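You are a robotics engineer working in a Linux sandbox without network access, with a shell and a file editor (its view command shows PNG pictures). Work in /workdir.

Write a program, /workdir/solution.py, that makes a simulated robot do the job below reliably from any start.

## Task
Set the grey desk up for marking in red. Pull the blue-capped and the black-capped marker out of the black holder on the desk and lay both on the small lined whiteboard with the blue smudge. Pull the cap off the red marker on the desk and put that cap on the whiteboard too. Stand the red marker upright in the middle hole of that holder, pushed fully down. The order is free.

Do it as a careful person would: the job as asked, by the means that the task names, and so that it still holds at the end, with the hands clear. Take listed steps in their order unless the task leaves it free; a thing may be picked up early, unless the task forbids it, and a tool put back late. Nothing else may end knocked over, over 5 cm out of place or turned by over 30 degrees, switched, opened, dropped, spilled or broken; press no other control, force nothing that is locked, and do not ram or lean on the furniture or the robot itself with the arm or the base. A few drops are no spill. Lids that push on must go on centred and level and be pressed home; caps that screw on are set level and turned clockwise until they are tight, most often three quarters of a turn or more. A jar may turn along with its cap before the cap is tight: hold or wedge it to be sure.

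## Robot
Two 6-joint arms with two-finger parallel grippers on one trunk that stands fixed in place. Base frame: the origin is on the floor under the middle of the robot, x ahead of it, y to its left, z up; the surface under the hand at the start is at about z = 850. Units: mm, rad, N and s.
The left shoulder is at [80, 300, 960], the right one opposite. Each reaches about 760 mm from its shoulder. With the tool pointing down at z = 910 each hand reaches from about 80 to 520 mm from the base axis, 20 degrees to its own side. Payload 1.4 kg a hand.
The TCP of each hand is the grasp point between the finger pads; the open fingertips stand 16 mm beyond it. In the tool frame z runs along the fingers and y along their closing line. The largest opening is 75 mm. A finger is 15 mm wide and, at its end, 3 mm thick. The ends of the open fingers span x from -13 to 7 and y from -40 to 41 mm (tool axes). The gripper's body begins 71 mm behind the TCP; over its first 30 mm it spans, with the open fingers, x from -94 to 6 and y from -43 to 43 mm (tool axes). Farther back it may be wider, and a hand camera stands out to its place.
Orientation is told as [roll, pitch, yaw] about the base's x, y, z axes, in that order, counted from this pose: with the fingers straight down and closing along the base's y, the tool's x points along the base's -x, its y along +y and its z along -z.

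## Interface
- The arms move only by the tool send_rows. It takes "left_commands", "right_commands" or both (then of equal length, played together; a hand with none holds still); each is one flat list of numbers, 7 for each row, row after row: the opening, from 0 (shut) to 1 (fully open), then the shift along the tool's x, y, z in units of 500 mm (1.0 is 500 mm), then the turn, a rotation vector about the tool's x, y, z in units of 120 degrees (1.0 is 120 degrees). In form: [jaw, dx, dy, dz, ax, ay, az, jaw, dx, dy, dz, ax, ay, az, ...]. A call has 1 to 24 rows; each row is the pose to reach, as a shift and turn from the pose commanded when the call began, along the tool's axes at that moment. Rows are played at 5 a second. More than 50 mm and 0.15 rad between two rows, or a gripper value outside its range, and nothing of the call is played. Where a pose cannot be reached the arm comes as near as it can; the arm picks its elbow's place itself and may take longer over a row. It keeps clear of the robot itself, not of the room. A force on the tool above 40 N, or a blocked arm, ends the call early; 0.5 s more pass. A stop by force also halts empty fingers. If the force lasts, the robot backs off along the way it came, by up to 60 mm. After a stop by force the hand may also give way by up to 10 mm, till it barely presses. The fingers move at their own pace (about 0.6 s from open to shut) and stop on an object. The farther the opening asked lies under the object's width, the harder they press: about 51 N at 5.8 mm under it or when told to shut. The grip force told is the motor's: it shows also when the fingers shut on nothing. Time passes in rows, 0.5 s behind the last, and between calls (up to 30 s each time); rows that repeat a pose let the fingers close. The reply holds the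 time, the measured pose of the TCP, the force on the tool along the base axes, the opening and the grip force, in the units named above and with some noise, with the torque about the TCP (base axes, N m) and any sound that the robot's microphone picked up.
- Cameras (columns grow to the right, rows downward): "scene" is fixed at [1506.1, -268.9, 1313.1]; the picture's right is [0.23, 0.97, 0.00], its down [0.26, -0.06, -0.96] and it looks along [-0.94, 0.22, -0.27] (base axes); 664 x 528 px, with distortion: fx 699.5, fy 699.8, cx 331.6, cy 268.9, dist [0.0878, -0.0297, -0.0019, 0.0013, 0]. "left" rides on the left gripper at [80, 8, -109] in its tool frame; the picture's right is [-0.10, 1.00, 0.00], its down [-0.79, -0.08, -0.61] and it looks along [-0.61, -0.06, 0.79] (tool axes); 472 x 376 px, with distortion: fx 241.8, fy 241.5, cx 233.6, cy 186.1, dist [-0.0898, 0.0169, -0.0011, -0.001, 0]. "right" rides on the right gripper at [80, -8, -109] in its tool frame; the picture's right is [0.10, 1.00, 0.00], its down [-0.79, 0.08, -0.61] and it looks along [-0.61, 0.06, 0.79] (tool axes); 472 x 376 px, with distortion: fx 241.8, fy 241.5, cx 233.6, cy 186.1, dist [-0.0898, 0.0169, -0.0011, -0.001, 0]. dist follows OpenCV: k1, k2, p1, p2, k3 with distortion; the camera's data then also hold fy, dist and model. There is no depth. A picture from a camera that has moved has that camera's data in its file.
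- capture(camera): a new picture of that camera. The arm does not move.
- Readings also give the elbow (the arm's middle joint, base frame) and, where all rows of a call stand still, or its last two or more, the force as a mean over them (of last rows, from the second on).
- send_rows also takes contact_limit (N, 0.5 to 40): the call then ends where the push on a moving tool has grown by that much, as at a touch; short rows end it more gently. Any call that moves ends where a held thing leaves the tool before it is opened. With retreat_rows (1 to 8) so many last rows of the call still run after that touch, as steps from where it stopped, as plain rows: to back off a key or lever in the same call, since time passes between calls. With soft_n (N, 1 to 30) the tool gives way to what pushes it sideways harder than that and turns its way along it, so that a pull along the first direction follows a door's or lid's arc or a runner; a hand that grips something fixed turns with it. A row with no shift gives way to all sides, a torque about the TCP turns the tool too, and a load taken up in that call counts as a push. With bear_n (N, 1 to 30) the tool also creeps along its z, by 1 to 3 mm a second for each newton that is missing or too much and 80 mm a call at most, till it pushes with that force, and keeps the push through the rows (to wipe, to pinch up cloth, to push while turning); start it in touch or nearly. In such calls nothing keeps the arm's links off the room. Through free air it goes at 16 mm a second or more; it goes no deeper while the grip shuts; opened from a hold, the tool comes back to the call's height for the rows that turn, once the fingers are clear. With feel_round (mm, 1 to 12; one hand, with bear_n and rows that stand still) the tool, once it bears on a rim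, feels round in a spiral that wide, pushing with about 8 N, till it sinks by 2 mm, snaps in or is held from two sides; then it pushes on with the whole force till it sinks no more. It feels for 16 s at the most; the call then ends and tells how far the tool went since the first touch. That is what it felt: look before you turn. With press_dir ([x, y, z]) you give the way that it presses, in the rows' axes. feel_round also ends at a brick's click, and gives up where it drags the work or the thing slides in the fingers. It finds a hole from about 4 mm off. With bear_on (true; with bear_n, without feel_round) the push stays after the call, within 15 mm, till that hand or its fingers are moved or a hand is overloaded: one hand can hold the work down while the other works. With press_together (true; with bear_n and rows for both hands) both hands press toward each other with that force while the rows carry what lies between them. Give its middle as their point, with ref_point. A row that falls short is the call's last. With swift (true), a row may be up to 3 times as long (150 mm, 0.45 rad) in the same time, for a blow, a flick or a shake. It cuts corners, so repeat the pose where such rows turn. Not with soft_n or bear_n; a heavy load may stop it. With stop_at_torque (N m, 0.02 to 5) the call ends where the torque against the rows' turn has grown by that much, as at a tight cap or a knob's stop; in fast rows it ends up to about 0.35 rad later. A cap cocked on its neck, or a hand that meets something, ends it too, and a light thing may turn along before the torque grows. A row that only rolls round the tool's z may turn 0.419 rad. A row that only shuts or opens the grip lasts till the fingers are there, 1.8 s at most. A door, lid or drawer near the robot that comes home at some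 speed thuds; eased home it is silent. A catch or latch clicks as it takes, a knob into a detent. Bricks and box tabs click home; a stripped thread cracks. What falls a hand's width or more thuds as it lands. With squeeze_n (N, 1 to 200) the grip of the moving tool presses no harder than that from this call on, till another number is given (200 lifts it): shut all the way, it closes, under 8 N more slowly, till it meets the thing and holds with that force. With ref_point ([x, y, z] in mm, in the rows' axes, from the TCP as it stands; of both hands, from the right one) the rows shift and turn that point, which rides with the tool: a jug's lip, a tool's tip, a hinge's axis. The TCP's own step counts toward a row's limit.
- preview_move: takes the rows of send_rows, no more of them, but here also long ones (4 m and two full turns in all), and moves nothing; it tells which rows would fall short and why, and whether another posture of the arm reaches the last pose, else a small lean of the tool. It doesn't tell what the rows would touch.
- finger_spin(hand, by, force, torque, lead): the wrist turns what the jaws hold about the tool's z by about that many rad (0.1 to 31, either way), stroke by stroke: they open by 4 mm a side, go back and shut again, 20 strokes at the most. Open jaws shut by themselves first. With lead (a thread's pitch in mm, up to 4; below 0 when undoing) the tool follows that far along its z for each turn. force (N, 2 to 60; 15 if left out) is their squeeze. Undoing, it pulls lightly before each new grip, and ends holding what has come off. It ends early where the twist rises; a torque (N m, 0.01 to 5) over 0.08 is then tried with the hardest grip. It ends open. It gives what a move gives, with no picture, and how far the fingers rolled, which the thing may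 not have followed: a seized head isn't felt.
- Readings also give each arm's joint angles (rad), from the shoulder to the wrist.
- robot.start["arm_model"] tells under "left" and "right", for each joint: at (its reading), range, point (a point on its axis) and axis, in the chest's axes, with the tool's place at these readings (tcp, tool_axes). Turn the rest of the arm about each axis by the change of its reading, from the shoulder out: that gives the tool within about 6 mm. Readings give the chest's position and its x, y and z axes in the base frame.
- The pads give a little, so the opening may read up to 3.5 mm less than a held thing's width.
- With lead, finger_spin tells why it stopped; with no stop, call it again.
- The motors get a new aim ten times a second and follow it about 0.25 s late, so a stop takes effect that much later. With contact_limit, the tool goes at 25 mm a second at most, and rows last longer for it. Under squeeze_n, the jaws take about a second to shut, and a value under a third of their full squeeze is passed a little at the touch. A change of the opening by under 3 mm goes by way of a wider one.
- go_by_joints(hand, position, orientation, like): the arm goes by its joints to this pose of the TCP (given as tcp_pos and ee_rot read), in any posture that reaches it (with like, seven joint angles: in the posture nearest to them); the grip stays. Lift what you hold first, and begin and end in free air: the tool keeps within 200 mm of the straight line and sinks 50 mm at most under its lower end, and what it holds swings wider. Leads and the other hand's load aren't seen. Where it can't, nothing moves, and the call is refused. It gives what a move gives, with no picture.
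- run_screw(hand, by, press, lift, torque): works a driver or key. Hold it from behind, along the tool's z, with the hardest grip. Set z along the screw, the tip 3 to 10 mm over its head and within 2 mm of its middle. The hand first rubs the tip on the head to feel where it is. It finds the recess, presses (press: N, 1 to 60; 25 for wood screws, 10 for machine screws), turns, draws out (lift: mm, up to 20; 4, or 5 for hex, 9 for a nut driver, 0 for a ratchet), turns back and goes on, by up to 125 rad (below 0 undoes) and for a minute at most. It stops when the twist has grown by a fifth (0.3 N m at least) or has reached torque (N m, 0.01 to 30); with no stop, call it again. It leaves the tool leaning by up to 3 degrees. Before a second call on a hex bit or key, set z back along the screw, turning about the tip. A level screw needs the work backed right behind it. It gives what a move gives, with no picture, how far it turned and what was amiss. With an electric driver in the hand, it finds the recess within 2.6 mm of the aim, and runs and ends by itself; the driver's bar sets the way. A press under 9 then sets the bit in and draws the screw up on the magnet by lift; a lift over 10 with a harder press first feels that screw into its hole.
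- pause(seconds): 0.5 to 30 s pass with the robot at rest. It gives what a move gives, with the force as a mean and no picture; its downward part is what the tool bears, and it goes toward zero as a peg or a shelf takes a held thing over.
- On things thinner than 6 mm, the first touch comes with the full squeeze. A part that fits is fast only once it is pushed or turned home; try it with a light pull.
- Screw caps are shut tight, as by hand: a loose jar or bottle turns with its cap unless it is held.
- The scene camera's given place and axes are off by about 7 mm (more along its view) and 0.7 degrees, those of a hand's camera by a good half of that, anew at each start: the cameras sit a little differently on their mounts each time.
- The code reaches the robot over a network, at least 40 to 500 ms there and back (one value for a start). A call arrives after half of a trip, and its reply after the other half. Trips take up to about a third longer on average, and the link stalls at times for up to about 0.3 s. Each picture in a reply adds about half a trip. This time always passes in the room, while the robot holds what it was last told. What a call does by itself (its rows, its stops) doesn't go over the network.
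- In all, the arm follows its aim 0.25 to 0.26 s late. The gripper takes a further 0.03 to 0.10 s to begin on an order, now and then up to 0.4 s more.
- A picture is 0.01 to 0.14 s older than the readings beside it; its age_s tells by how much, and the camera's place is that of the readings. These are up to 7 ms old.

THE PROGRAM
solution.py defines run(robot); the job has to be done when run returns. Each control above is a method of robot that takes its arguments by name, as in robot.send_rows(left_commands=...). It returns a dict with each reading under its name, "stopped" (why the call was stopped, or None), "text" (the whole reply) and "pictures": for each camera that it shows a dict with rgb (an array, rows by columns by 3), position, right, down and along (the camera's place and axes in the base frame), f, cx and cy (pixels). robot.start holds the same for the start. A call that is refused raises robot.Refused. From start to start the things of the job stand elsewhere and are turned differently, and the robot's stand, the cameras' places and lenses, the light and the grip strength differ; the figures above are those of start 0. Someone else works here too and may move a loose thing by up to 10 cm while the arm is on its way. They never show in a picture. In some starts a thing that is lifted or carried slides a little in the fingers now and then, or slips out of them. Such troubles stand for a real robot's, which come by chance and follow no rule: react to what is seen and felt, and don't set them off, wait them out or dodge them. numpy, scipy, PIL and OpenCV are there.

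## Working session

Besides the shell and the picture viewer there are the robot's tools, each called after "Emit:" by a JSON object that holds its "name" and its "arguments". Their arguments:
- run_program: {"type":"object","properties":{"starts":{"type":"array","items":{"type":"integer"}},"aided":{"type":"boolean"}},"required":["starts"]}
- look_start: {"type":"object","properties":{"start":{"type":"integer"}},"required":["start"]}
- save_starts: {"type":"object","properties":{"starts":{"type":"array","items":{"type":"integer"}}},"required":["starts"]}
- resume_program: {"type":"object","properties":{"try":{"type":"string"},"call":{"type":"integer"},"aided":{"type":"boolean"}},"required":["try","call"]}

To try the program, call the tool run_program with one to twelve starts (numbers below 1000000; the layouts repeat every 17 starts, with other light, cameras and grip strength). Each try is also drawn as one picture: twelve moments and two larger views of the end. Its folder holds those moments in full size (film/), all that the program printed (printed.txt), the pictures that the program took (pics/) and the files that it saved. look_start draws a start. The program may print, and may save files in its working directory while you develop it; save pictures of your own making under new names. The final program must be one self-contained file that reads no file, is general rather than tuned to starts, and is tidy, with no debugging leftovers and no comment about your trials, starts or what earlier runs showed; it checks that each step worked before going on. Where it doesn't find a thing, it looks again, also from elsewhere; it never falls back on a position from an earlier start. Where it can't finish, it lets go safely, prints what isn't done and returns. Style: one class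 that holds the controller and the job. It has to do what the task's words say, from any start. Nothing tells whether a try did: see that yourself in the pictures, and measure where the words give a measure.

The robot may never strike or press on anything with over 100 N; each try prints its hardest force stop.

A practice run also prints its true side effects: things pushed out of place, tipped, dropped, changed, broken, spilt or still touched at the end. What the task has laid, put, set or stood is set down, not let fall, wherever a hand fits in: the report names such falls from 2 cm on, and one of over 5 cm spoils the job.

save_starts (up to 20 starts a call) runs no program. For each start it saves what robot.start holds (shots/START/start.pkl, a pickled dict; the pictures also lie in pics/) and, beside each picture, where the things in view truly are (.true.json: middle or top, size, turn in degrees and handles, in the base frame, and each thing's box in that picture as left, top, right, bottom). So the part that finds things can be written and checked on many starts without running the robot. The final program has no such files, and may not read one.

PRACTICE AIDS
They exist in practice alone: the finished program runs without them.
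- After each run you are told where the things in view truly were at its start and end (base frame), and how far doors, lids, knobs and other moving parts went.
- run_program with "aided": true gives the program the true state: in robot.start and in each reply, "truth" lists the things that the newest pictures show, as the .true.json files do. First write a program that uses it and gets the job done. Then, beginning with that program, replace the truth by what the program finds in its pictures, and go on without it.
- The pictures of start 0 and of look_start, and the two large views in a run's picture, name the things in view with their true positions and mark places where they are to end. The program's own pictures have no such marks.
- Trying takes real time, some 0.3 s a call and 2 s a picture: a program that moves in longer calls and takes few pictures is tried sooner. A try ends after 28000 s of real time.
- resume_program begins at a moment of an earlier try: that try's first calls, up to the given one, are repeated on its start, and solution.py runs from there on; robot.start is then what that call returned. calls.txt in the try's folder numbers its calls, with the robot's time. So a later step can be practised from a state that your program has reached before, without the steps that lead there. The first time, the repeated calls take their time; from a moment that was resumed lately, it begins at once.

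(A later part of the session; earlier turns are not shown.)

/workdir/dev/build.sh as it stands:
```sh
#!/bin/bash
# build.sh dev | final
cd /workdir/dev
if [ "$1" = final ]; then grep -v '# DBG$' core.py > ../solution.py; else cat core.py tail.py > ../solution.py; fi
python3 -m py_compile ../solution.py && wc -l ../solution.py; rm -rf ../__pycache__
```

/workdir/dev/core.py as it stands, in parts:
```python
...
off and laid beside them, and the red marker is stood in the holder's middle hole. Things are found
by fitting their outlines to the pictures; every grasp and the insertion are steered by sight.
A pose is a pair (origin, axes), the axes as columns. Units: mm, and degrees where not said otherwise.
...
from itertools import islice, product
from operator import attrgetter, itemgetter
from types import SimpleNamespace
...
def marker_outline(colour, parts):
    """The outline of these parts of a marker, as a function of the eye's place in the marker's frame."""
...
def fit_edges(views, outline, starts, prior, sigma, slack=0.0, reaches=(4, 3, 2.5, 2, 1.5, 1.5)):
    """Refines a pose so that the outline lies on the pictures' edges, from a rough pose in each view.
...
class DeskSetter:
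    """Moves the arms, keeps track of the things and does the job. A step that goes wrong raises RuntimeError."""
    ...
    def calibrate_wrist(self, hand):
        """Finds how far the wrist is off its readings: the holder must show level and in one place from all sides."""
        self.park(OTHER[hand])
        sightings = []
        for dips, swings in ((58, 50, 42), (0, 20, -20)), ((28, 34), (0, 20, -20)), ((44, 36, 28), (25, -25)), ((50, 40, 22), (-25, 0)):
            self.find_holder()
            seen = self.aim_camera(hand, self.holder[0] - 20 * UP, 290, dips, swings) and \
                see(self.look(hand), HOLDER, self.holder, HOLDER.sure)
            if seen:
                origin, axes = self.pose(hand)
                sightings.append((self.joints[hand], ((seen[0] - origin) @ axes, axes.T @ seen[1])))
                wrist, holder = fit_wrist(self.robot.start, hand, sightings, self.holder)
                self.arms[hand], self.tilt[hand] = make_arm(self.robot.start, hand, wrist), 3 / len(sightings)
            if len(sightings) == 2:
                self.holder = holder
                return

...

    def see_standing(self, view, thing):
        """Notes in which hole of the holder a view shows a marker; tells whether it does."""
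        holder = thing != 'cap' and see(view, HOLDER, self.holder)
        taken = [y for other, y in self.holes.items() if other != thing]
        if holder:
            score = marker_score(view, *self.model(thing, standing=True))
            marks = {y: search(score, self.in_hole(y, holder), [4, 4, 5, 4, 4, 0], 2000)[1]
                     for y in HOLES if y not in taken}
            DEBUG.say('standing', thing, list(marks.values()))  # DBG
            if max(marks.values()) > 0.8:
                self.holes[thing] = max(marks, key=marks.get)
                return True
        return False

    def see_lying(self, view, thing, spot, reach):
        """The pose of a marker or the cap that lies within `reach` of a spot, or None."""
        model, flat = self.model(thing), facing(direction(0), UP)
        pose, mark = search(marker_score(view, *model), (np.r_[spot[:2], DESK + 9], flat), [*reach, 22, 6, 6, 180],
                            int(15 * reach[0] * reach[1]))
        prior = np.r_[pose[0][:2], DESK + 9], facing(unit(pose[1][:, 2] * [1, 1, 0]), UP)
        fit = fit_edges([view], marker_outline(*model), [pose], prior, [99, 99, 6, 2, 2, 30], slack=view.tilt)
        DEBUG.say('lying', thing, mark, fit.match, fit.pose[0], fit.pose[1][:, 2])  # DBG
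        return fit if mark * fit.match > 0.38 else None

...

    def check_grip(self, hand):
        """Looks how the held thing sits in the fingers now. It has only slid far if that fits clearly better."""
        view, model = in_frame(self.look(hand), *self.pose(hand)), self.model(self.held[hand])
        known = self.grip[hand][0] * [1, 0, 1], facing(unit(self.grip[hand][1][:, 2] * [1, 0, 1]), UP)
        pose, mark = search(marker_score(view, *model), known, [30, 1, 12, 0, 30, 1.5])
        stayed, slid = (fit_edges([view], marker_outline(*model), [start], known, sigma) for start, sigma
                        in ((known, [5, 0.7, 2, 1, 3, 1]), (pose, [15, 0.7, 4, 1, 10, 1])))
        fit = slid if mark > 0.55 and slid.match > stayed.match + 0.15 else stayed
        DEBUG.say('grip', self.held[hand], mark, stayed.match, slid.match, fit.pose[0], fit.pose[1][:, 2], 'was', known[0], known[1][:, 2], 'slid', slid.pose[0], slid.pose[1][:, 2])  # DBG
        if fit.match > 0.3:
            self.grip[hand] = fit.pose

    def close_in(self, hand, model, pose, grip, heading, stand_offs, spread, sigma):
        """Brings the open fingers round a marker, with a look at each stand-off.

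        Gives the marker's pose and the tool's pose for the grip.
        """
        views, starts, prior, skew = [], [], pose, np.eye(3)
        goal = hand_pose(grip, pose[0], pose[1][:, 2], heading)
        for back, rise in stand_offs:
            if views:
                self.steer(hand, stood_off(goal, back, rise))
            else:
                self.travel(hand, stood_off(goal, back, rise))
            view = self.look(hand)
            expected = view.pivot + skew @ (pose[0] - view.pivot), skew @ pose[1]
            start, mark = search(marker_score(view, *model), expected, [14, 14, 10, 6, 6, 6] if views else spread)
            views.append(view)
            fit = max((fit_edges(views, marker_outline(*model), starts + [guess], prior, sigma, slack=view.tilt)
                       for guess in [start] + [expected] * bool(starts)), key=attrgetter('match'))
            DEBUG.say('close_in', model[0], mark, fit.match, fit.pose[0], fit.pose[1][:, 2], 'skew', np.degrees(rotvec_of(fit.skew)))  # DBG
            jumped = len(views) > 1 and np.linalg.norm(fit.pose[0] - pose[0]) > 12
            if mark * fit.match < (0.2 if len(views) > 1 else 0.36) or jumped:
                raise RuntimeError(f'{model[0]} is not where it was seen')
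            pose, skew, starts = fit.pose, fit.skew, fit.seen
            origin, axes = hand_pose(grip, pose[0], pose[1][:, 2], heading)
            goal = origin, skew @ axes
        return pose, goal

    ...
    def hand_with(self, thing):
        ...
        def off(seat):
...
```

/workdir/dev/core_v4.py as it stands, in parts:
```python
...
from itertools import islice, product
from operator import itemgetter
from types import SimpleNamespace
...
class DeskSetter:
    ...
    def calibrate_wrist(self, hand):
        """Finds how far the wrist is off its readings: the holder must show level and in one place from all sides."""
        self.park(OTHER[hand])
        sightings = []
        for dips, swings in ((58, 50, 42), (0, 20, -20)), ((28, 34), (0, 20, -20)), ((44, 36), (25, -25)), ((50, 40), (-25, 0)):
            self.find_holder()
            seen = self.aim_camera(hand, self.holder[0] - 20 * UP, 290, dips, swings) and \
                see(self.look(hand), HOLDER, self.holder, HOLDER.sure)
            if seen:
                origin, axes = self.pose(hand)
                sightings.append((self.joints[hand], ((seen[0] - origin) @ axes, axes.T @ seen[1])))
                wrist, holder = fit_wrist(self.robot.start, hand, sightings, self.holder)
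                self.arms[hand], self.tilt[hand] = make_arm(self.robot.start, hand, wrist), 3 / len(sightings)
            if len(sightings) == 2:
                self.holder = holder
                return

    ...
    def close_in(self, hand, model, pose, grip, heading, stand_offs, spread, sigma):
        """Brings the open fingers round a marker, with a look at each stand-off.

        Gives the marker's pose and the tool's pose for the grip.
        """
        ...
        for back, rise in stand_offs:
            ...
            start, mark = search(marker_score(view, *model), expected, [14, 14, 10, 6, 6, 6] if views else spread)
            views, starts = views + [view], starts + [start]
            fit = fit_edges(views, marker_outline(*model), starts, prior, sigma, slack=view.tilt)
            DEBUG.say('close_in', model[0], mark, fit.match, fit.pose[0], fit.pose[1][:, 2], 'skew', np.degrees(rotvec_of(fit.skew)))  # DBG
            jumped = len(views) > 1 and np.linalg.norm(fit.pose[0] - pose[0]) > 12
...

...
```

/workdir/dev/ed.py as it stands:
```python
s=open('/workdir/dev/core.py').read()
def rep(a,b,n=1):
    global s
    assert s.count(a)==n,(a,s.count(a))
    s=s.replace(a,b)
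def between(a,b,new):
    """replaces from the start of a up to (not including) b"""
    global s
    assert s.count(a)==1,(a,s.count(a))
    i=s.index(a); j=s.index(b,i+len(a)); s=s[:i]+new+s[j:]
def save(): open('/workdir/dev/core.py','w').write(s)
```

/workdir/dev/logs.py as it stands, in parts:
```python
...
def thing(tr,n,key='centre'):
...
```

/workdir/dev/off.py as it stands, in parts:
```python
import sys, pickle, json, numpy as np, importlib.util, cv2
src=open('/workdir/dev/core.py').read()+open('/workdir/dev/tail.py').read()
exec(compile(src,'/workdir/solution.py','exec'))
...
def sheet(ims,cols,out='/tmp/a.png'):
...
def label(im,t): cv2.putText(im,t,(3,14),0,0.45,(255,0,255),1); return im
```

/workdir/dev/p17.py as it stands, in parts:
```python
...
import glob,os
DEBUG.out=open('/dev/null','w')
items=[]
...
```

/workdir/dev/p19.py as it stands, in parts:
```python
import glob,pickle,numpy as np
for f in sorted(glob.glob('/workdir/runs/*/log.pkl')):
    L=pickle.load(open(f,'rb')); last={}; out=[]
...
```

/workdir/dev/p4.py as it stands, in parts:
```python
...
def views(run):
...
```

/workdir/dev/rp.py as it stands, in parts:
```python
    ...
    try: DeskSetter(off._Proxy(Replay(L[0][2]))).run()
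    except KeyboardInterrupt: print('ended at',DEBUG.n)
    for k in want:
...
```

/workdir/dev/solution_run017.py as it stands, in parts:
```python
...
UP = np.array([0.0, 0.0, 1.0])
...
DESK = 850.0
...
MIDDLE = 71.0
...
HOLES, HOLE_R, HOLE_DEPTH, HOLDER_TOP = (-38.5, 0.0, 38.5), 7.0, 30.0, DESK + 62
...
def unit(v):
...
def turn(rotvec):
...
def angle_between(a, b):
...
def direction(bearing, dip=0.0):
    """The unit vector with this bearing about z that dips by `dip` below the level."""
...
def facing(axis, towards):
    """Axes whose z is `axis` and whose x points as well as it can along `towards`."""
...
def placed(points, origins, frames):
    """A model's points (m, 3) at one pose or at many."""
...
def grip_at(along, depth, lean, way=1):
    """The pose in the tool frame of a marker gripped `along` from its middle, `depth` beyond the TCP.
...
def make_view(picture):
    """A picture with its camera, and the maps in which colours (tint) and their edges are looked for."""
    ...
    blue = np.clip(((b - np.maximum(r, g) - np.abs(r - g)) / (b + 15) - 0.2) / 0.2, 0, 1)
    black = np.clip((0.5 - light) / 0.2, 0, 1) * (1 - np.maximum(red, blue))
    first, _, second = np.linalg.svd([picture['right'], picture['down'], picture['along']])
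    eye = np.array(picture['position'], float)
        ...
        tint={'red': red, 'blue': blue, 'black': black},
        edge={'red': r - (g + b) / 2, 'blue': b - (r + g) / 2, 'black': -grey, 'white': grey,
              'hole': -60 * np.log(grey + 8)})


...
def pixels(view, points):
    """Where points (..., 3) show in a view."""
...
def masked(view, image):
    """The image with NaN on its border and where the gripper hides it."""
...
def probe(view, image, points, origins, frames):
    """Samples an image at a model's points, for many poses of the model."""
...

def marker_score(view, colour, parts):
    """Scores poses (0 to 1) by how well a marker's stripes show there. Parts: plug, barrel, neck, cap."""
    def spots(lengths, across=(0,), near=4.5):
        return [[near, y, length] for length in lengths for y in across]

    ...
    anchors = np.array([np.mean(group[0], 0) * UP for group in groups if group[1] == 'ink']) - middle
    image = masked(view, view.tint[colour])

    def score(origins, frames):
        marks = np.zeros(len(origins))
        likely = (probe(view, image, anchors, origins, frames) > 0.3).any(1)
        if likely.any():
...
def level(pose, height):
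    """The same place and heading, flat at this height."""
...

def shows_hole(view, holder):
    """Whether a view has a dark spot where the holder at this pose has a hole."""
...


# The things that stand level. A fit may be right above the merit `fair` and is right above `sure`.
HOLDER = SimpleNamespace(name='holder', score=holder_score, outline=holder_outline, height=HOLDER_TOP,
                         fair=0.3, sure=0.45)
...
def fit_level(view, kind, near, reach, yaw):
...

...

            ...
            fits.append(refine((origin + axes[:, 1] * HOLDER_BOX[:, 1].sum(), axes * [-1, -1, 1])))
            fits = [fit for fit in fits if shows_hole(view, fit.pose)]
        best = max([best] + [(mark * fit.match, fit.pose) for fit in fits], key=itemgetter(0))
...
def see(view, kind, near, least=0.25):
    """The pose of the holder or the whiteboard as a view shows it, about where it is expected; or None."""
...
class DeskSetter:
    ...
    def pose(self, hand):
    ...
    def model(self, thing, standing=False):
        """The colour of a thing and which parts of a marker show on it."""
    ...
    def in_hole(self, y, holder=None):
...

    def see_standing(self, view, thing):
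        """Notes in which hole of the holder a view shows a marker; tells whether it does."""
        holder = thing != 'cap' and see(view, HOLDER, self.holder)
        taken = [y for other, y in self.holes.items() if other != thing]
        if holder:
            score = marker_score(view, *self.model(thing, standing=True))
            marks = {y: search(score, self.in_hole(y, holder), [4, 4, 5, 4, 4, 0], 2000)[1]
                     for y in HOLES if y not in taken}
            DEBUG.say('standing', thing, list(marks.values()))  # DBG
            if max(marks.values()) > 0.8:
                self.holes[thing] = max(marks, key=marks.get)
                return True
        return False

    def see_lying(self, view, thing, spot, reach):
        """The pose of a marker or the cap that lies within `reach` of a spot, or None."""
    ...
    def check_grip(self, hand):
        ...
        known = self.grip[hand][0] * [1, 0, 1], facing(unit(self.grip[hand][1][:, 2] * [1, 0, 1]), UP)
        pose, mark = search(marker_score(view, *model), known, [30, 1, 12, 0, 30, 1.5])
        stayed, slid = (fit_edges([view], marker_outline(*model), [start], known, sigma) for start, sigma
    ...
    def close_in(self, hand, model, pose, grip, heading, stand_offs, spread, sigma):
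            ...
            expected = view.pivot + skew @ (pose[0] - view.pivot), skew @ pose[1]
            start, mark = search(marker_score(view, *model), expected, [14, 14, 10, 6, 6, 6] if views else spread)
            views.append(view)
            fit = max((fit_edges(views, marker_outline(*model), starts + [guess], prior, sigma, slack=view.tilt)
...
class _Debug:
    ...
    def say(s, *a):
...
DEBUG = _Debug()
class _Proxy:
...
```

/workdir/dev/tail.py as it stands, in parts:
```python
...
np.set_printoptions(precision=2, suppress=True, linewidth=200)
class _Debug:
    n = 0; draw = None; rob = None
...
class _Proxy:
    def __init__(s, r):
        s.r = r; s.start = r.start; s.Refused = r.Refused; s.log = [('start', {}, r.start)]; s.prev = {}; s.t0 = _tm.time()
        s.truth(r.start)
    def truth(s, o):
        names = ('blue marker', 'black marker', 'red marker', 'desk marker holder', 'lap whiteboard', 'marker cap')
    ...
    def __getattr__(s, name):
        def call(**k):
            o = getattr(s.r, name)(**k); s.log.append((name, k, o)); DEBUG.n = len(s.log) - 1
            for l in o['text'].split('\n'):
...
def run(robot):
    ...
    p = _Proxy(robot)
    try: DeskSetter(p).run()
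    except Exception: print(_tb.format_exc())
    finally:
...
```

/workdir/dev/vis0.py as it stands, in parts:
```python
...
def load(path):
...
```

View /tmp/a.png

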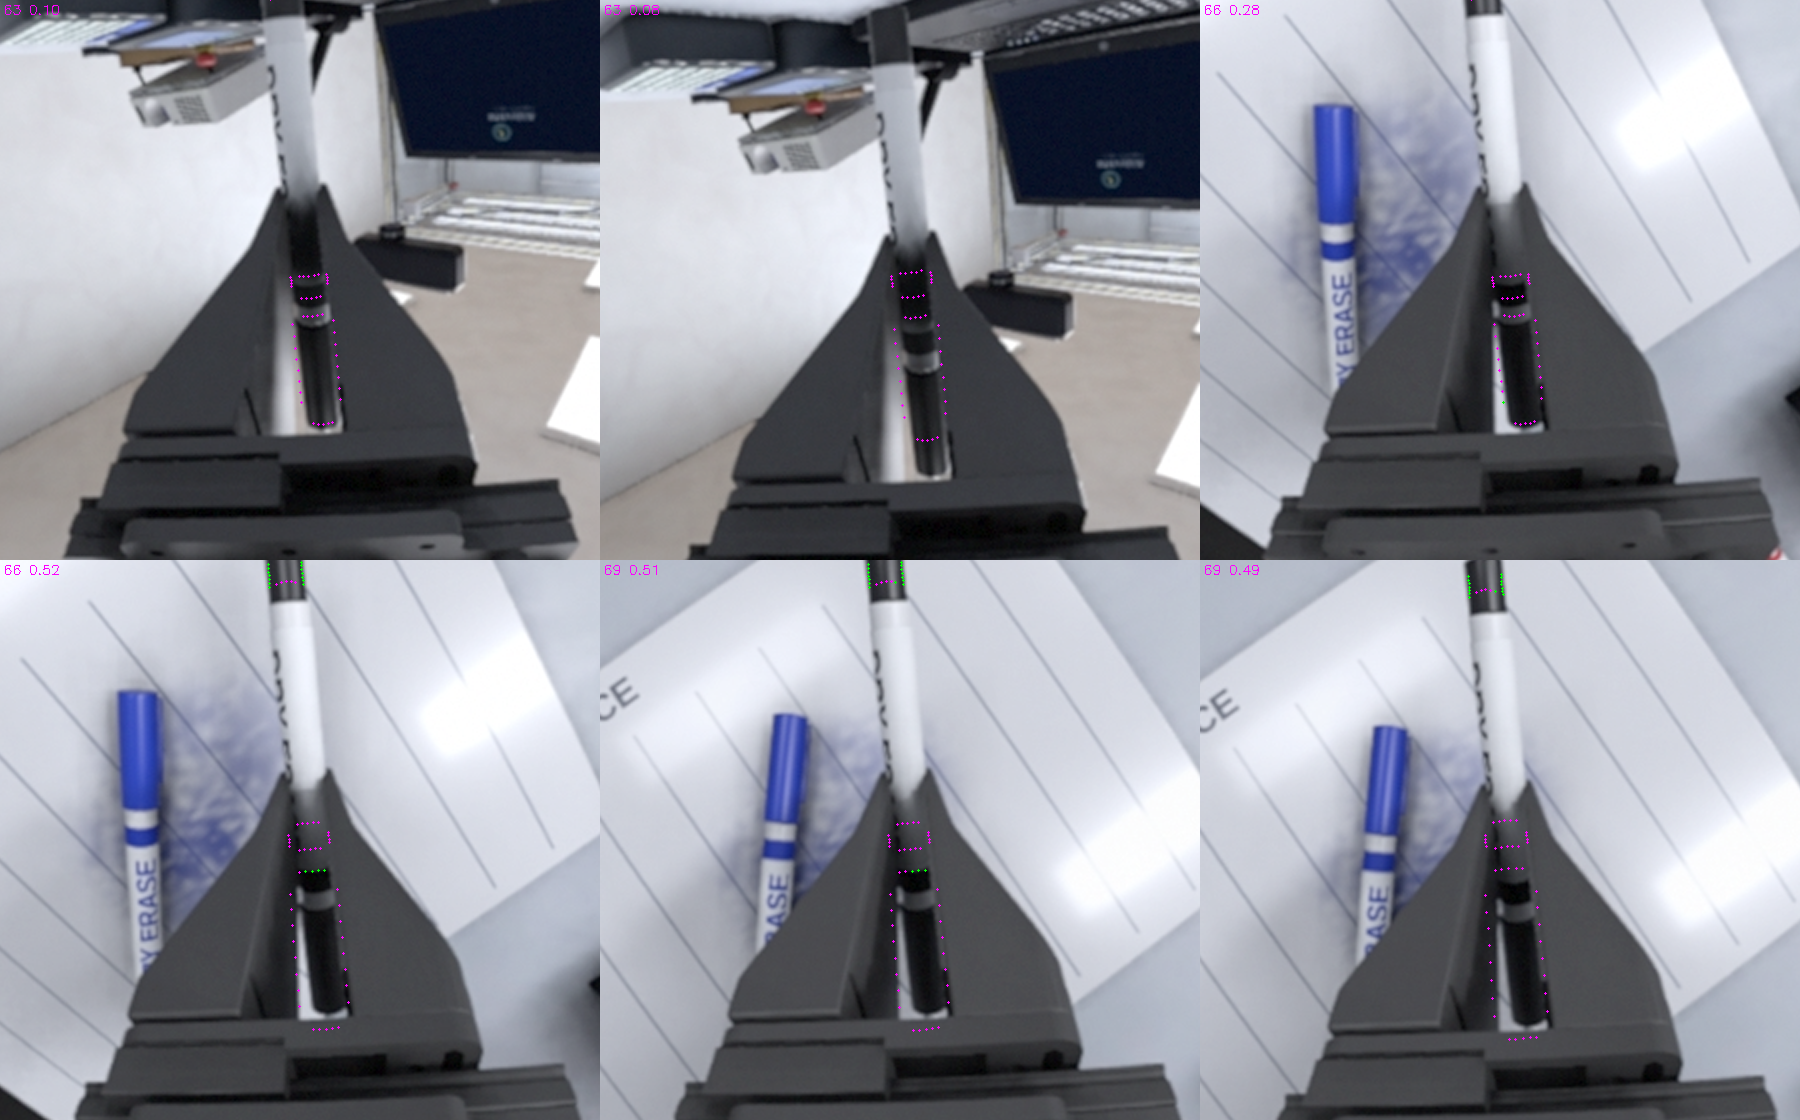

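```bash
cd /workdir/dev; grep 'grip' ../runs/017_start10019/debug.txt | cut -c1-150; cat > collect.py <<'E'
"""collect.py CORE RUNGLOB part: replays logs and keeps the views of each kind of marker search"""
import sys,glob,pickle,inspect,os
core=sys.argv[1]
exec(open('/workdir/dev/off.py').read().replace('/workdir/dev/core.py',core))
os.makedirs('/tmp/set',exist_ok=True)
search0=search; marker_score0=marker_score; last={}
def marker_score(view,colour,parts):
    last.update(view=view,colour=colour,parts=parts); return marker_score0(view,colour,parts)
def search(score,prior,spread,count=30000,pivot=None):
    r=search0(score,prior,spread,count,pivot)
    names=[f.function for f in inspect.stack(0)[1:3]]
    who=[n for n in names if n in('see_standing','see_lying','check_grip','close_in')]
    if who:
        v=last['view']
        items.append(dict(who=who[0],n=DEBUG.n,eye=v.eye,axes=v.axes,pivot=v.pivot,tilt=v.tilt,free=np.packbits(v.free),colour=last['colour'],parts=last['parts'],prior=prior,spread=spread,count=count,got=r,laid=dict(D.laid),holes=dict(D.holes),held=dict(D.held)))
    return r
for run in sorted(glob.glob('/workdir/runs/'+sys.argv[2]))[int(sys.argv[3])::2]:
    if 'start114' in run: continue
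    L=pickle.load(open(run+'/log.pkl','rb')); DEBUG.out=open('/dev/null','w'); items=[]
    class Replay(Fake):
        i=0
        def __getattr__(s,name):
            def call(**k):
                s.i+=1
                if s.i>=len(L) or L[s.i][0]!=name: raise KeyboardInterrupt
                return L[s.i][2]
            return call
    D=DeskSetter(_Proxy(Replay(L[0][2])))
    try: D.run()
    except KeyboardInterrupt: print(run,'ended at',DEBUG.n,len(L))
    for it in items: it['picture']=next(iter(L[it['n']][2]['pictures'].values())); it['truth']=L[it['n']][2].get('truth')
    pickle.dump(items,open('/tmp/set/'+run.split('/')[-1]+'.pkl','wb'))
E
python3 - <<'E'
s=open('/workdir/dev/core_v4.py').read()
a=s.replace("""            views, starts = views + [view], starts + [start]
            fit = fit_edges(views, marker_outline(*model), starts, prior, sigma, slack=view.tilt)
""","""            views.append(view)
            fit = max((fit_edges(views, marker_outline(*model), starts + [guess], prior, sigma, slack=view.tilt)
                       for guess in [start] + [expected] * bool(starts)), key=attrgetter('match'))
""").replace("from operator import itemgetter","from operator import attrgetter, itemgetter").replace("((44, 36), (25, -25)), ((50, 40), (-25, 0)):","((44, 36, 28), (25, -25)), ((50, 40, 22), (-25, 0)):")
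open('/workdir/dev/core_v4b.py','w').write(a)
E
export OMP_NUM_THREADS=1; for p in 0 1; do (python3 collect.py core_v5.py '017*' $p; python3 collect.py core_v4b.py '016*' $p; python3 collect.py core_v4.py '015*' $p) 2>&1 | grep -v '!!\|desk is\|Could' & done; wait; ls /tmp/set | wc -l
```

```text
[37] grip blue 0.95 0.58 0.61 [-2.32  0.02 10.81] [-0.94 -0.   -0.34] was [0. 0. 9.] [-0.95 -0.   -0.31] slid [-2.29  0.14 11.18] [-0.94  0.   -0.35]
[40] grip blue 0.96 0.55 0.56 [-2.21 -0.03 11.24] [-0.94 -0.   -0.35] was [-2.32  0.   10.81] [-0.94 -0.   -0.34] slid [-2.23 -0.03 11.25] [-0.94 -0. 
[64] grip black 0.80 0.55 0.57 [-2.22 -0.04  9.28] [-0.95  0.   -0.32] was [0. 0. 9.] [-0.95 -0.   -0.31] slid [-2.12  0.43  9.4 ] [-0.94  0.   -0.34]
[86] grip black 0.94 0.73 0.74 [ 1.93 -0.2  14.12] [-1.    0.    0.02] was [ 3.  0. 10.] [-1. -0. -0.] slid [ 1.92 -0.21 14.26] [-1.    0.    0.02]
[92] grip black 0.90 0.69 0.42 [ 1.99 -0.23 14.26] [-1.   -0.    0.04] was [ 1.93 -0.   14.12] [-1.    0.    0.02] slid [ 2.4  -0.59 15.62] [-0.98  0.
[95] grip black 0.91 0.86 0.86 [ 1.89 -0.13 14.37] [-1.   -0.    0.02] was [ 1.99 -0.   14.26] [-1.   -0.    0.04] slid [ 1.89 -0.12 14.39] [-1.   -0.
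[120] grip red 0.98 0.64 0.64 [ 3.78 -0.27 12.04] [-0.99 -0.   -0.13] was [ 2.96  0.   10.47] [-0.99 -0.   -0.16] slid [ 3.77 -0.29 12.15] [-0.99 -0. 
[123] grip red 0.98 0.53 0.54 [ 3.32 -0.02 13.36] [-0.99 -0.   -0.15] was [ 3.78 -0.   12.04] [-0.99 -0.   -0.13] slid [ 3.32 -0.03 13.6 ] [-0.99 -0. 
[136] grip cap 0.98 0.46 0.47 [0.74 0.67 7.88] [-1.   -0.01 -0.07] was [1.99 0.   6.17] [-1.   -0.   -0.09] slid [0.16 0.6  9.01] [-1.   -0.   -0.09]
[139] grip cap 0.98 0.47 0.50 [-0.43  0.56  9.86] [-1.   -0.   -0.04] was [0.74 0.   7.88] [-1.   -0.   -0.07] slid [-1.21  0.42 11.31] [-1.   -0.   -
[146] grip red 0.99 0.63 0.63 [ 3.38  0.29 12.82] [-0.99  0.   -0.16] was [ 3.32 -0.   13.36] [-0.99 -0.   -0.15] slid [ 3.39  0.29 12.7 ] [-0.99  0. 
31
```

```bash
cd /workdir/dev; cat > ev.py <<'E'
from off import *
import glob
DEBUG.out=open('/dev/null','w')
def load(who,colour=None):
    for f in sorted(glob.glob('/tmp/set/*.pkl')):
        cache={}
        for it in pickle.load(open(f,'rb')):
            if it['who']==who and colour in (None,it['colour']):
                if it['n'] not in cache: cache={it['n']:make_view(it['picture'])}
                v=SimpleNamespace(**vars(cache[it['n']])); v.eye,v.axes,v.pivot,v.tilt=it['eye'],it['axes'],it['pivot'],it['tilt']
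                v.free=np.unpackbits(it['free'])[:v.light.size].reshape(v.light.shape)
                it['view']=v; it['name']=f.split('start')[-1][:-4]+':%d'%it['n']; yield it
E
python3 - <<'E'
from ev import *
rows={}
for it in load('see_standing','black'):
    rows.setdefault(it['name'],[]).append(it)
print('; '.join('%s %s'%(k,np.round([i['got'][1] for i in v],2)) for k,v in rows.items()))
bad=sorted(rows.values(),key=lambda v:-sorted([0]+[i['got'][1] for i in v])[-2])[:6]
ims=[]
for v in bad:
    view=v[0]['view']; c=pixels(view,v[1]['prior'][0]+10*UP).astype(int); S=3
    im=cv2.resize(view.rgb,None,fx=S,fy=S,interpolation=cv2.INTER_CUBIC)
    for it in v:
        for z in (89,96,102,142): cv2.circle(im,tuple(np.int32((pixels(view,placed(np.array([[0,0,z-71.]]),*it['got'][0]))[0]+.5)*S)),2,(255,0,255),-1)
    ims.append(label(np.ascontiguousarray(im[max(c[1]*S-200,0):c[1]*S+200,max(c[0]*S-200,0):c[0]*S+200]),v[0]['name']))
sheet(ims,3)
E
```

```text
102:4 [0.87 0.54]; 102:55 [0.87 0.54 0.58]; 102:70 [0.96 0.34 0.43]; 103:4 [0.87 0.58]; 103:50 [0.87 0.58 0.58]; 106:4 [0.87 0.56]; 106:54 [0.87 0.48 0.66]; 107:4 [0.87 0.54]; 107:49 [0.87 0.54 0.54]; 108:4 [0.92 0.5 ]; 108:51 [0.92 0.5  0.48]; 109:4 [0.87 0.53]; 109:53 [0.87 0.53 0.53]; 98:16 [0.94 0.77]; 98:78 [0.93 0.46 0.46]; 99:4 [0.95 0.51]; 99:56 [0.95 0.51 0.51]; 110:4 [0.87 0.58]; 110:53 [0.87 0.58 0.58]; 111:4 [0.87 0.54]; 111:52 [0.87 0.54 0.59]; 112:4 [0.87 0.82]; 112:52 [0.87 0.82 0.82]; 113:4 [0.92 0.49]; 113:49 [0.92 0.49 0.5 ]; 115:4 [0.91 0.56]; 115:49 [0.91 0.56 0.54]; 116:4 [0.92 0.56]; 116:53 [0.92 0.56 0.59]; 117:4 [0.92 0.45]; 117:50 [0.92 0.45 0.  ]; 118:4 [0.87 0.5 ]; 118:49 [0.87 0.5  0.5 ]; 119:4 [0.87 0.58]; 119:50 [0.87 0.58 0.58]; 120:4 [0.9 0.6]; 120:51 [0.9  0.6  0.58]; 121:4 [0.9  0.54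]; 121:53 [0.89 0.54 0.57]; 1001:4 [0.87 0.58]; 1001:48 [0.87 0.58 0.51]; 10019:4 [0.89 0.57]; 10019:50 [0.89 0.57 0.57]; 10019:68 [0.56 0.57 0.57]; 11021:4 [0.93 0.45]; 11021:50 [0.93 0.45 0.5 ]; 12023:4 [0.87 0.82]; 12023:49 [0.87 0.82 0.82]; 2003:4 [0.92 0.59]; 2003:51 [0.92 0.59 0.58]; 3005:4 [0.87 0.54]; 3005:50 [0.87 0.54 0.54]; 4007:4 [0.87 0.81]; 4007:50 [0.87 0.81 0.54]; 5009:4 [0.88 0.57]; 5009:52 [0.89 0.57 0.53]; 6011:4 [0.87 0.54]; 6011:49 [0.87 0.54 0.54]; 7013:4 [0.87 0.54]; 7013:55 [0.87 0.54 0.54]; 8015:4 [0.88 0.56]; 8015:51 [0.88 0.56 0.58]; 9017:4 [0.91 0.53]; 9017:51 [0.91 0.53 0.53]
```

View /tmp/a.png

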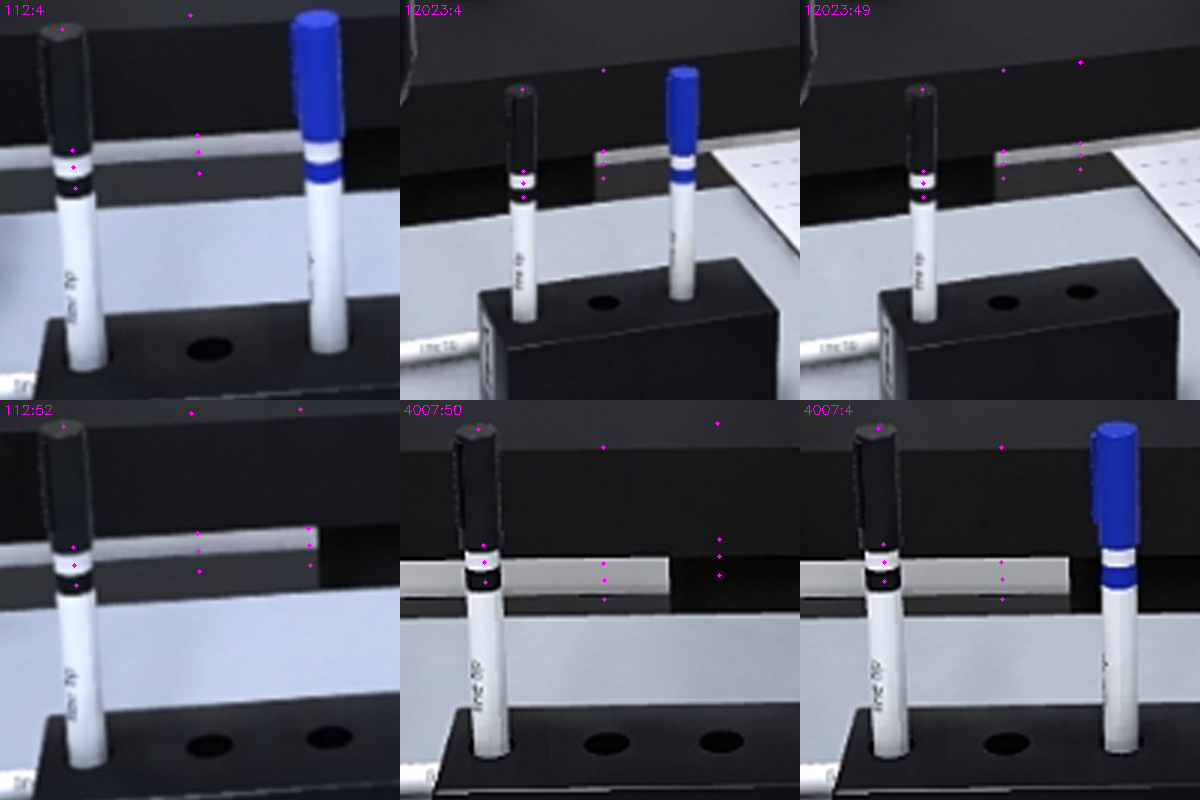

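```bash
cd /workdir/dev; cat > p20.py <<'E'
from ev import *
def contrast(view,pose):
    mouth=pose[0]-(MIDDLE-HOLE_DEPTH)*pose[1][:,2]
    rings=np.array([direction(np.arange(0,360,30))*r for r in (HOLE_R/2,HOLE_R+4.5)])
    l=probe(view,masked(view,view.edge['white']+8),rings.reshape(-1,3),mouth[None],pose[1][None]).reshape(2,-1)
    return np.median(l[1])/l[0].mean()
R={}
for it in load('see_standing'):
    cam='scene' if it['tilt']==0.7 else 'hand'
    y=(it['prior'][0][1])
    R.setdefault((cam,it['got'][1]>0.85),[]).append(contrast(it['view'],it['prior']))
for k,v in R.items(): print(k,len(v),np.round(np.nanpercentile(v,[0,5,25,50,75,95,100]),2))
E
python3 p20.py; cat > p21.py <<'E'
from ev import *
import off
def retint(view,mode):
    grey=view.edge['white']; t=view.tint['black']
    if mode==0: return view
    r=mode
    shade=np.log(grey+8); low=cv2.erode(shade,cv2.getStructuringElement(cv2.MORPH_ELLIPSE,(2*r+1,2*r+1)))
    v=SimpleNamespace(**vars(view)); v.tint=dict(view.tint); v.tint['black']=t*np.clip((1.0-(shade-low))/0.5,0,1); return v
items=list(load('check_grip','black'))
for mode in (0,4,7):
    out=[]
    for it in items:
        v=retint(it['view'],mode); k=it['prior']
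        if it['name'] in('12023:69',): continue
        p,m=search(marker_score(v,'black',it['parts']),k,[30,1,12,0,30,1.5])
        out.append((np.linalg.norm(p[0]-k[0]),angle_between(p[1][:,2],k[1][:,2]),m))
    out=np.array(out); print(mode,len(out),'bad',((out[:,0]>12)|(out[:,1]>12)).sum(),np.percentile(out,[50,90],axis=0).round(2).tolist(),out[:,2].min())
E
python3 p21.py
```

```text
('scene', False) 278 [0.18 0.23 3.15 3.36 3.64 4.29 4.85]
('scene', True) 121 [0.18 0.19 0.22 0.24 0.26 0.31 0.33]
('hand', True) 4 [0.94 0.96 1.05 1.11 1.18 1.3  1.33]
('hand', False) 6 [3.75 3.92 4.63 6.02 6.71 7.02 7.1 ]
0 64 bad 47 [[10.04, 26.41, 0.83], [22.7, 30.01, 0.85]] 0.7861813306808472
4 64 bad 2 [[3.35, 3.64, 0.93], [6.2, 8.17, 0.97]] 0.8677866458892822
7 64 bad 4 [[3.67, 2.92, 0.91], [7.61, 8.6, 0.95]] 0.8655791878700256
```

```bash
cd /workdir/dev; python3 - <<'E'
from ed import *
rep("""    black = np.clip((0.5 - light) / 0.2, 0, 1) * (1 - np.maximum(red, blue))
""","""    shade = np.log(grey + 8)
    above_darkest = shade - cv2.erode(shade, cv2.getStructuringElement(cv2.MORPH_ELLIPSE, (9, 9)))
    black = np.clip((0.5 - light) / 0.2, 0, 1) * np.clip(2 - 2 * above_darkest, 0, 1) * (1 - np.maximum(red, blue))
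""")
rep("""'white': grey,
              'hole': -60 * np.log(grey + 8)})""","""'white': grey, 'hole': -60 * shade})""")
between("def shows_hole(view, holder):","# The things that stand level.",'''def empty_holes(view, holder):
    """The holes of the holder at this pose that show as dark spots in a view."""
    rings = np.array([direction(np.arange(0, 360, 30)) * radius + [0, y, 0]
                      for y, radius in product(HOLES, (HOLE_R / 2, HOLE_R + 4.5))])
    light = probe(view, masked(view, view.edge['white'] + 8), rings.reshape(-1, 3), holder[0][None], holder[1][None])
    return [y for y, (inside, around) in zip(HOLES, light.reshape(len(HOLES), 2, -1))
            if np.median(around) > 1.8 * inside.mean()]


''')
rep("if shows_hole(view, fit.pose)]","if empty_holes(view, fit.pose)]")
between("    def see_standing(self, view, thing):","    def see_lying(",'''    def see_standing(self, view, thing):
        """Notes in which hole of the holder a view shows a marker; tells whether it does."""
        holder = thing != 'cap' and see(view, HOLDER, self.holder)
        if not holder:
            return False
        score = marker_score(view, *self.model(thing, standing=True))
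        ruled_out = empty_holes(view, holder) + [y for other, y in self.holes.items() if other != thing]
        mark, y = max(((search(score, self.in_hole(y, holder), [4, 4, 5, 4, 4, 0], 2000)[1], y)
                       for y in HOLES if y not in ruled_out), default=(0, None))
        DEBUG.say('standing', thing, mark, y, ruled_out)  # DBG
        if mark > 0.78:
            self.holes[thing] = y
        return mark > 0.78

''')
save()
E
cat > p22.py <<'E'
from ev import *
w=sys.argv[1]
if w=='a':
    R={}
    for it in load('see_standing','black'):
        p,m=search(marker_score(it['view'],'black',it['parts']),it['prior'],it['spread'],it['count']); R.setdefault(it['got'][1]>0.85,[]).append(m)
    for k,v in R.items(): print('standing',k,np.percentile(v,[0,10,50,90,100]).round(2))
    out=[]
    for it in load('close_in','black'):
        p,m=search(marker_score(it['view'],'black',it['parts']),it['prior'],it['spread'],it['count']); v=it['view']
        sp=np.array([[0,0,21.],[0,0,50]]); d=np.linalg.norm(pixels(v,placed(sp,*p))-pixels(v,placed(sp,*it['got'][0])),axis=1).max()
        out.append((m,it['got'][1],d))
        if d>9: print(it['name'],'%.2f %.2f %.0f'%(m,it['got'][1],d),end='; ')
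    print('\nclose_in',len(out),np.percentile(out,[0,10,50,90,100],axis=0).round(2).T)
else:
    out=[]
    for it in load('see_lying','black'):
        v=it['view']; model=('black',it['parts'])
        pose,m=search(marker_score(v,*model),it['prior'],it['spread'],it['count'])
        r=[]
        for pose in (pose,it['got'][0]):
            prior = np.r_[pose[0][:2], DESK + 9], facing(unit(pose[1][:, 2] * [1, 1, 0]), UP)
            r.append(fit_edges([v], marker_outline(*model), [pose], prior, [99, 99, 6, 2, 2, 30], slack=v.tilt).match)
        print(it['name'],'%.2f*%.2f (%.2f*%.2f)'%(m,r[0],it['got'][1],r[1]),end='; ')
E
export OMP_NUM_THREADS=1; (python3 p22.py a > /tmp/o1 2>&1 & python3 p22.py b > /tmp/o2 2>&1; wait); cat /tmp/o1 /tmp/o2
```

```text
standing True [0.86 0.87 0.9  0.93 0.97]
standing False [0.   0.5  0.57 0.82 0.88]
102:63 0.93 0.88 14; 109:61 0.96 0.86 13; 111:60 0.95 0.84 9; 117:57 0.97 0.86 10; 118:56 0.95 0.86 10; 10019:57 0.94 0.86 12; 4007:57 0.95 0.83 10; 5009:59 0.94 0.82 9; 7013:63 0.95 0.86 9; 9017:58 0.96 0.86 15; 
close_in 98 [[ 0.92  0.95  1.    1.    1.  ]
 [ 0.82  0.86  1.    1.    1.  ]
 [ 0.15  0.58  1.4   8.93 14.84]]
102:70 0.79*0.05 (0.84*0.30); 102:174 0.89*0.83 (0.97*0.84); 103:153 0.96*0.92 (1.00*0.92); 106:158 0.84*0.32 (0.95*0.73); 107:151 0.84*0.72 (0.91*0.72); 108:153 0.86*0.87 (0.99*0.87); 109:157 0.96*0.90 (1.00*0.90); 98:13 0.79*0.34 (0.78*0.24); 98:16 0.91*0.21 (0.80*0.26); 98:181 0.90*0.73 (0.98*0.73); 99:162 0.90*0.71 (0.99*0.71); 110:158 0.84*0.81 (0.99*0.81); 111:153 0.85*0.19 (0.97*0.79); 112:159 0.85*0.78 (0.94*0.78); 113:157 0.86*0.78 (0.98*0.78); 115:154 0.95*0.88 (1.00*0.88); 116:168 0.92*0.77 (0.97*0.77); 117:153 0.88*0.24 (0.97*0.77); 118:150 0.83*0.87 (0.94*0.87); 119:159 0.92*0.88 (0.96*0.88); 120:153 0.95*0.92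 (0.98*0.92); 121:154 0.84*0.86 (0.97*0.86); 1001:160 0.78*0.15 (0.96*0.87); 10019:71 0.89*0.26 (0.93*0.77); 10019:181 0.96*0.87 (0.99*0.87); 11021:164 0.79*0.88 (0.94*0.88); 12023:154 0.85*0.64 (0.95*0.63); 2003:155 0.91*0.87 (0.99*0.87); 3005:156 0.95*0.87 (1.00*0.87); 4007:155 0.94*0.92 (1.00*0.92); 5009:153 0.88*0.84 (0.98*0.84); 6011:156 0.84*0.86 (0.99*0.86); 7013:159 0.95*0.88 (0.98*0.88); 8015:158 0.85*0.82 (0.98*0.82); 9017:155 0.90*0.84 (0.97*0.84); 
```

```bash
cd /workdir/dev; python3 - <<'E'
from ed import *
rep("""    shade = np.log(grey + 8)
    above_darkest = shade - cv2.erode(shade, cv2.getStructuringElement(cv2.MORPH_ELLIPSE, (9, 9)))
    black = np.clip((0.5 - light) / 0.2, 0, 1) * np.clip(2 - 2 * above_darkest, 0, 1) * (1 - np.maximum(red, blue))
""","""    black = np.clip((0.5 - light) / 0.2, 0, 1) * (1 - np.maximum(red, blue))
""")
rep("""'white': grey, 'hole': -60 * shade})""","""'white': grey,
              'hole': -60 * np.log(grey + 8)})""")
rep('''def marker_score(view, colour, parts):
    """Scores poses (0 to 1) by how well a marker's stripes show there. Parts: plug, barrel, neck, cap."""
''','''def marker_score(view, colour, parts, close=False):
    """Scores poses (0 to 1) by how well a marker's stripes show there. Parts: plug, barrel, neck, cap.

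    `close` to the fingers white lies in their shadow, so only the darkest of what is around counts as black.
    """
''')
rep("""    image = masked(view, view.tint[colour])
""","""    image = masked(view, view.tint[colour])
    if close and colour == 'black':
        shade = np.log(view.edge['white'] + 8)
        image *= np.clip(2 - 2 * (shade - cv2.erode(shade, cv2.getStructuringElement(cv2.MORPH_ELLIPSE, (9, 9)))), 0, 1)
""")
rep("search(marker_score(view, *model), known, [30, 1, 12, 0, 30, 1.5])","search(marker_score(view, *model, close=True), known, [30, 1, 12, 0, 30, 1.5])")
rep("""            start, mark = search(marker_score(view, *model), expected, [14, 14, 10, 6, 6, 6] if views else spread)
""","""            start, mark = search(marker_score(view, *model, close=bool(views)), expected,
                                 [14, 14, 10, 6, 6, 6] if views else spread)
""")
save()
E
cat > p23.py <<'E'
from ev import *
rng=np.random.default_rng(1)
def run(it,known):
    view,model=it['view'],(it['colour'],it['parts'])
    known=known[0]*[1,0,1],facing(unit(known[1][:,2]*[1,0,1]),UP)
    pose, mark = search(marker_score(view, *model, close=True), known, [30, 1, 12, 0, 30, 1.5],15000)
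    stayed, slid = (fit_edges([view], marker_outline(*model), [start], known, sigma) for start, sigma
                        in ((known, [5, 0.7, 2, 1, 3, 1]), (pose, [15, 0.7, 4, 1, 10, 1])))
    return mark,stayed,slid,pose
def diff(a,b): return np.linalg.norm(a[0]-b[0]),angle_between(a[1][:,2],b[1][:,2])
out=[]
for i,it in enumerate(load('check_grip')):
    if i%2!=int(sys.argv[1]): continue
    k=it['prior']
    if it['name']=='12023:69': k=grip_at(0,9,18)
    a=run(it,k); ref=max(a[1:3],key=lambda f:f.match-0.01*sum(diff(f.pose,k))).pose
    s=rng.choice([-1,1],2)*rng.uniform(0.3,1,2)*[15,15]
    R=turn([0,np.radians(s[1]),0]); c=np.array([0,0,ref[0][2]])
    b=run(it,(c+R@(ref[0]+s[0]*ref[1][:,2]-c),R@ref[1]))
    kind='cap' if it['parts']==['cap'] else it['colour']
    out.append(dict(name=it['name'],kind=kind,s=s,a=(a[0],a[1].match,a[2].match,diff(a[1].pose,ref),diff(a[2].pose,ref),diff(ref,k)),b=(b[0],b[1].match,b[2].match,diff(b[1].pose,ref),diff(b[2].pose,ref))))
pickle.dump(out,open('/tmp/g%s.pkl'%sys.argv[1],'wb'))
E
cat > p24.py <<'E'
import pickle,numpy as np
O=pickle.load(open('/tmp/g0.pkl','rb'))+pickle.load(open('/tmp/g1.pkl','rb'))
for margin in (0.15,0.07,0.0):
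  for kind in ('blue','black','red','cap'):
    for c in 'ab':
        E=np.array([(o[c][4] if o[c][0]>0.55 and o[c][2]>o[c][1]+margin else o[c][3]) for o in O if o['kind']==kind])
        print(margin,kind,c,len(E),'p50/90/max mm',np.percentile(E[:,0],[50,90,100]).round(1),'deg',np.percentile(E[:,1],[50,90,100]).round(1),end=' | ')
    print()
print([(o['name'],o['kind'],np.round(o['a'][:3],2).tolist(),np.round(o['a'][5]).tolist()) for o in O if max(o['a'][1:3])<0.35 and o['kind']!='cap' or o['a'][5][0]>8 or o['a'][5][1]>8])
E
export OMP_NUM_THREADS=1; (python3 p23.py 0 & python3 p23.py 1; wait); python3 p24.py
```

```text
0.15 blue a 62 p50/90/max mm [0.  0.3 4.4] deg [0.  0.3 2.6] | 0.15 blue b 62 p50/90/max mm [ 0.1  0.9 12.5] deg [ 0.2  0.8 13.3] | 
0.15 black a 65 p50/90/max mm [0.  0.1 5.2] deg [0.  0.1 6.4] | 0.15 black b 65 p50/90/max mm [0.1 4.7 8.3] deg [ 0.2  2.2 13.1] | 
0.15 red a 93 p50/90/max mm [0.  0.1 0.8] deg [0.  0.1 2.8] | 0.15 red b 93 p50/90/max mm [0.1 1.1 7.1] deg [ 0.1  0.8 13.6] | 
0.15 cap a 63 p50/90/max mm [0.  2.1 3.6] deg [0.  1.7 5.6] | 0.15 cap b 63 p50/90/max mm [ 4.4 10.7 13.2] deg [ 8.  11.6 14. ] | 
0.07 blue a 62 p50/90/max mm [0.  0.3 4.4] deg [0.  0.3 2.6] | 0.07 blue b 62 p50/90/max mm [ 0.1  0.9 12.5] deg [ 0.2  0.8 13.3] | 
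0.07 black a 65 p50/90/max mm [0.  0.1 0.2] deg [0.  0.1 0.8] | 0.07 black b 65 p50/90/max mm [0.1 4.7 8.3] deg [ 0.2  2.2 13.1] | 
0.07 red a 93 p50/90/max mm [0.  0.1 0.8] deg [0.  0.1 2.8] | 0.07 red b 93 p50/90/max mm [0.1 1.1 7.1] deg [ 0.1  0.8 13.6] | 
0.07 cap a 63 p50/90/max mm [0.  0.7 3.4] deg [0.  1.4 2.8] | 0.07 cap b 63 p50/90/max mm [ 4.2 10.7 13.2] deg [ 7.8 11.6 14. ] | 
0.0 blue a 62 p50/90/max mm [0.  0.1 3.9] deg [0.  0.3 2.4] | 0.0 blue b 62 p50/90/max mm [ 0.1  0.9 12.5] deg [ 0.2  0.8 13.3] | 
0.0 black a 65 p50/90/max mm [0.  0.  3.9] deg [0.  0.2 7.2] | 0.0 black b 65 p50/90/max mm [ 0.1  4.3 12. ] deg [ 0.2  2.  22.7] | 
0.0 red a 93 p50/90/max mm [0.  0.  0.5] deg [0.  0.  0.5] | 0.0 red b 93 p50/90/max mm [0.1 1.1 7.1] deg [ 0.1  0.8 13.6] | 
0.0 cap a 63 p50/90/max mm [0.  1.  3.2] deg [0.  2.5 5.6] | 0.0 cap b 63 p50/90/max mm [ 4.2 10.8 13.2] deg [ 7.3 11.6 14. ] | 
[]
```

```bash
cd /workdir/dev; python3 - <<'E'
from ed import *
rep("slid.match > stayed.match + 0.15","slid.match > stayed.match + 0.07")
save()
t=open('tail.py').read()
t=t.replace("""            o = getattr(s.r, name)(**k); s.log""","""            if name == 'send_rows' and s.faults: s.inject(k)
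            o = getattr(s.r, name)(**k); s.log""")
t=t.replace("""        s.truth(r.start)
""","""        s.truth(r.start); s.faults = []; s.D = None
        b = [t for t in r.start.get('truth') or [] if t['name'] == 'lap whiteboard' and 'centre' in t]
        if b and getattr(r, 'replay', False) is not True: s.faults = [list(f) for f in FAULTS.get(_LAYOUT.get(tuple(int(x) for x in b[0]['centre'][:2])), [])]
    def inject(s, k):
        import inspect
        stack = [f.function for f in inspect.stack(0)]
        f = s.faults[0]; thing, where, nth, share = f
        hand = s.D.hand_with(thing.replace('open ', ''))
        if not hand or hand + '_commands' not in k or not all(w in stack for w in where.split()) or (thing == 'open red' and s.D.capped): return
        f[2] -= 1
        if f[2] >= 0: return
        rows = np.array(k[hand + '_commands']).reshape(-1, 7); j = int(round(share * (len(rows) - 1)))
        rows = np.vstack([rows] + [rows[-1:]] * max(min(j + 5, 24) - len(rows), 0)); j = min(j, len(rows) - 5)
        rows[j:j + 2, 0] = 0.35; k[hand + '_commands'] = rows.ravel().tolist(); s.faults.pop(0)
        print('   FAULT [%d]' % (DEBUG.n + 1), thing, where, nth, share)
""")
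t=t.replace("    try: DeskSetter(p).run()\n","    try: p.D = DeskSetter(p); p.D.run()\n")
t=t.replace("class _Debug:","""_LAYOUT = {(463, 185): 0, (468, 86): 1, (442, 252): 2, (466, 182): 4, (471, 255): 5, (465, 188): 6, (438, 208): 7, (471, 176): 8, (458, 159): 9, (472, 159): 10, (470, 229): 11, (467, 208): 12, (456, 301): 13, (543, 171): 14, (397, 108): 15, (478, 258): 16}
class _Debug:""")
open('tail.py','w').write(t)
E
cat > faults.py <<'E'
FAULTS = {
 0: [('blue', 'pull steer', 1, 1.0), ('cap', 'lay travel', 0, 0.5)],
 1: [('blue', 'pull steer', 0, 0.8), ('open red', 'park', 0, 0.5)],
 2: [('black', 'lay travel', 0, 0.15), ('red', 'uncap travel', 0, 0.6)],
 4: [('black', 'lay travel', 0, 0.8), ('open red', 'stand_red travel', 0, 0.9)],
 5: [('red', 'pick steer', 0, 0.9), ('cap', 'uncap steer', 0, 0.5)],
 6: [('blue', 'lay travel', 0, 0.4), ('red', 'uncap travel', 0, 1.0)],
 7: [('black', 'pull steer', 1, 0.3), ('open red', 'stand_red steer', 0, 0.9)],
 8: [('black', 'pull steer', 0, 0.45), ('open red', 'stand_red travel', 0, 0.4)],
}
E
sed -i 's/cat core.py tail.py/cat core.py faults.py tail.py/' build.sh; ./build.sh dev; python3 -c "print([ (s,s%17) for s in (136,137,138,140,141,142,143,144)])"
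```

```text
1456 ../solution.py
[(136, 0), (137, 1), (138, 2), (140, 4), (141, 5), (142, 6), (143, 7), (144, 8)]
```

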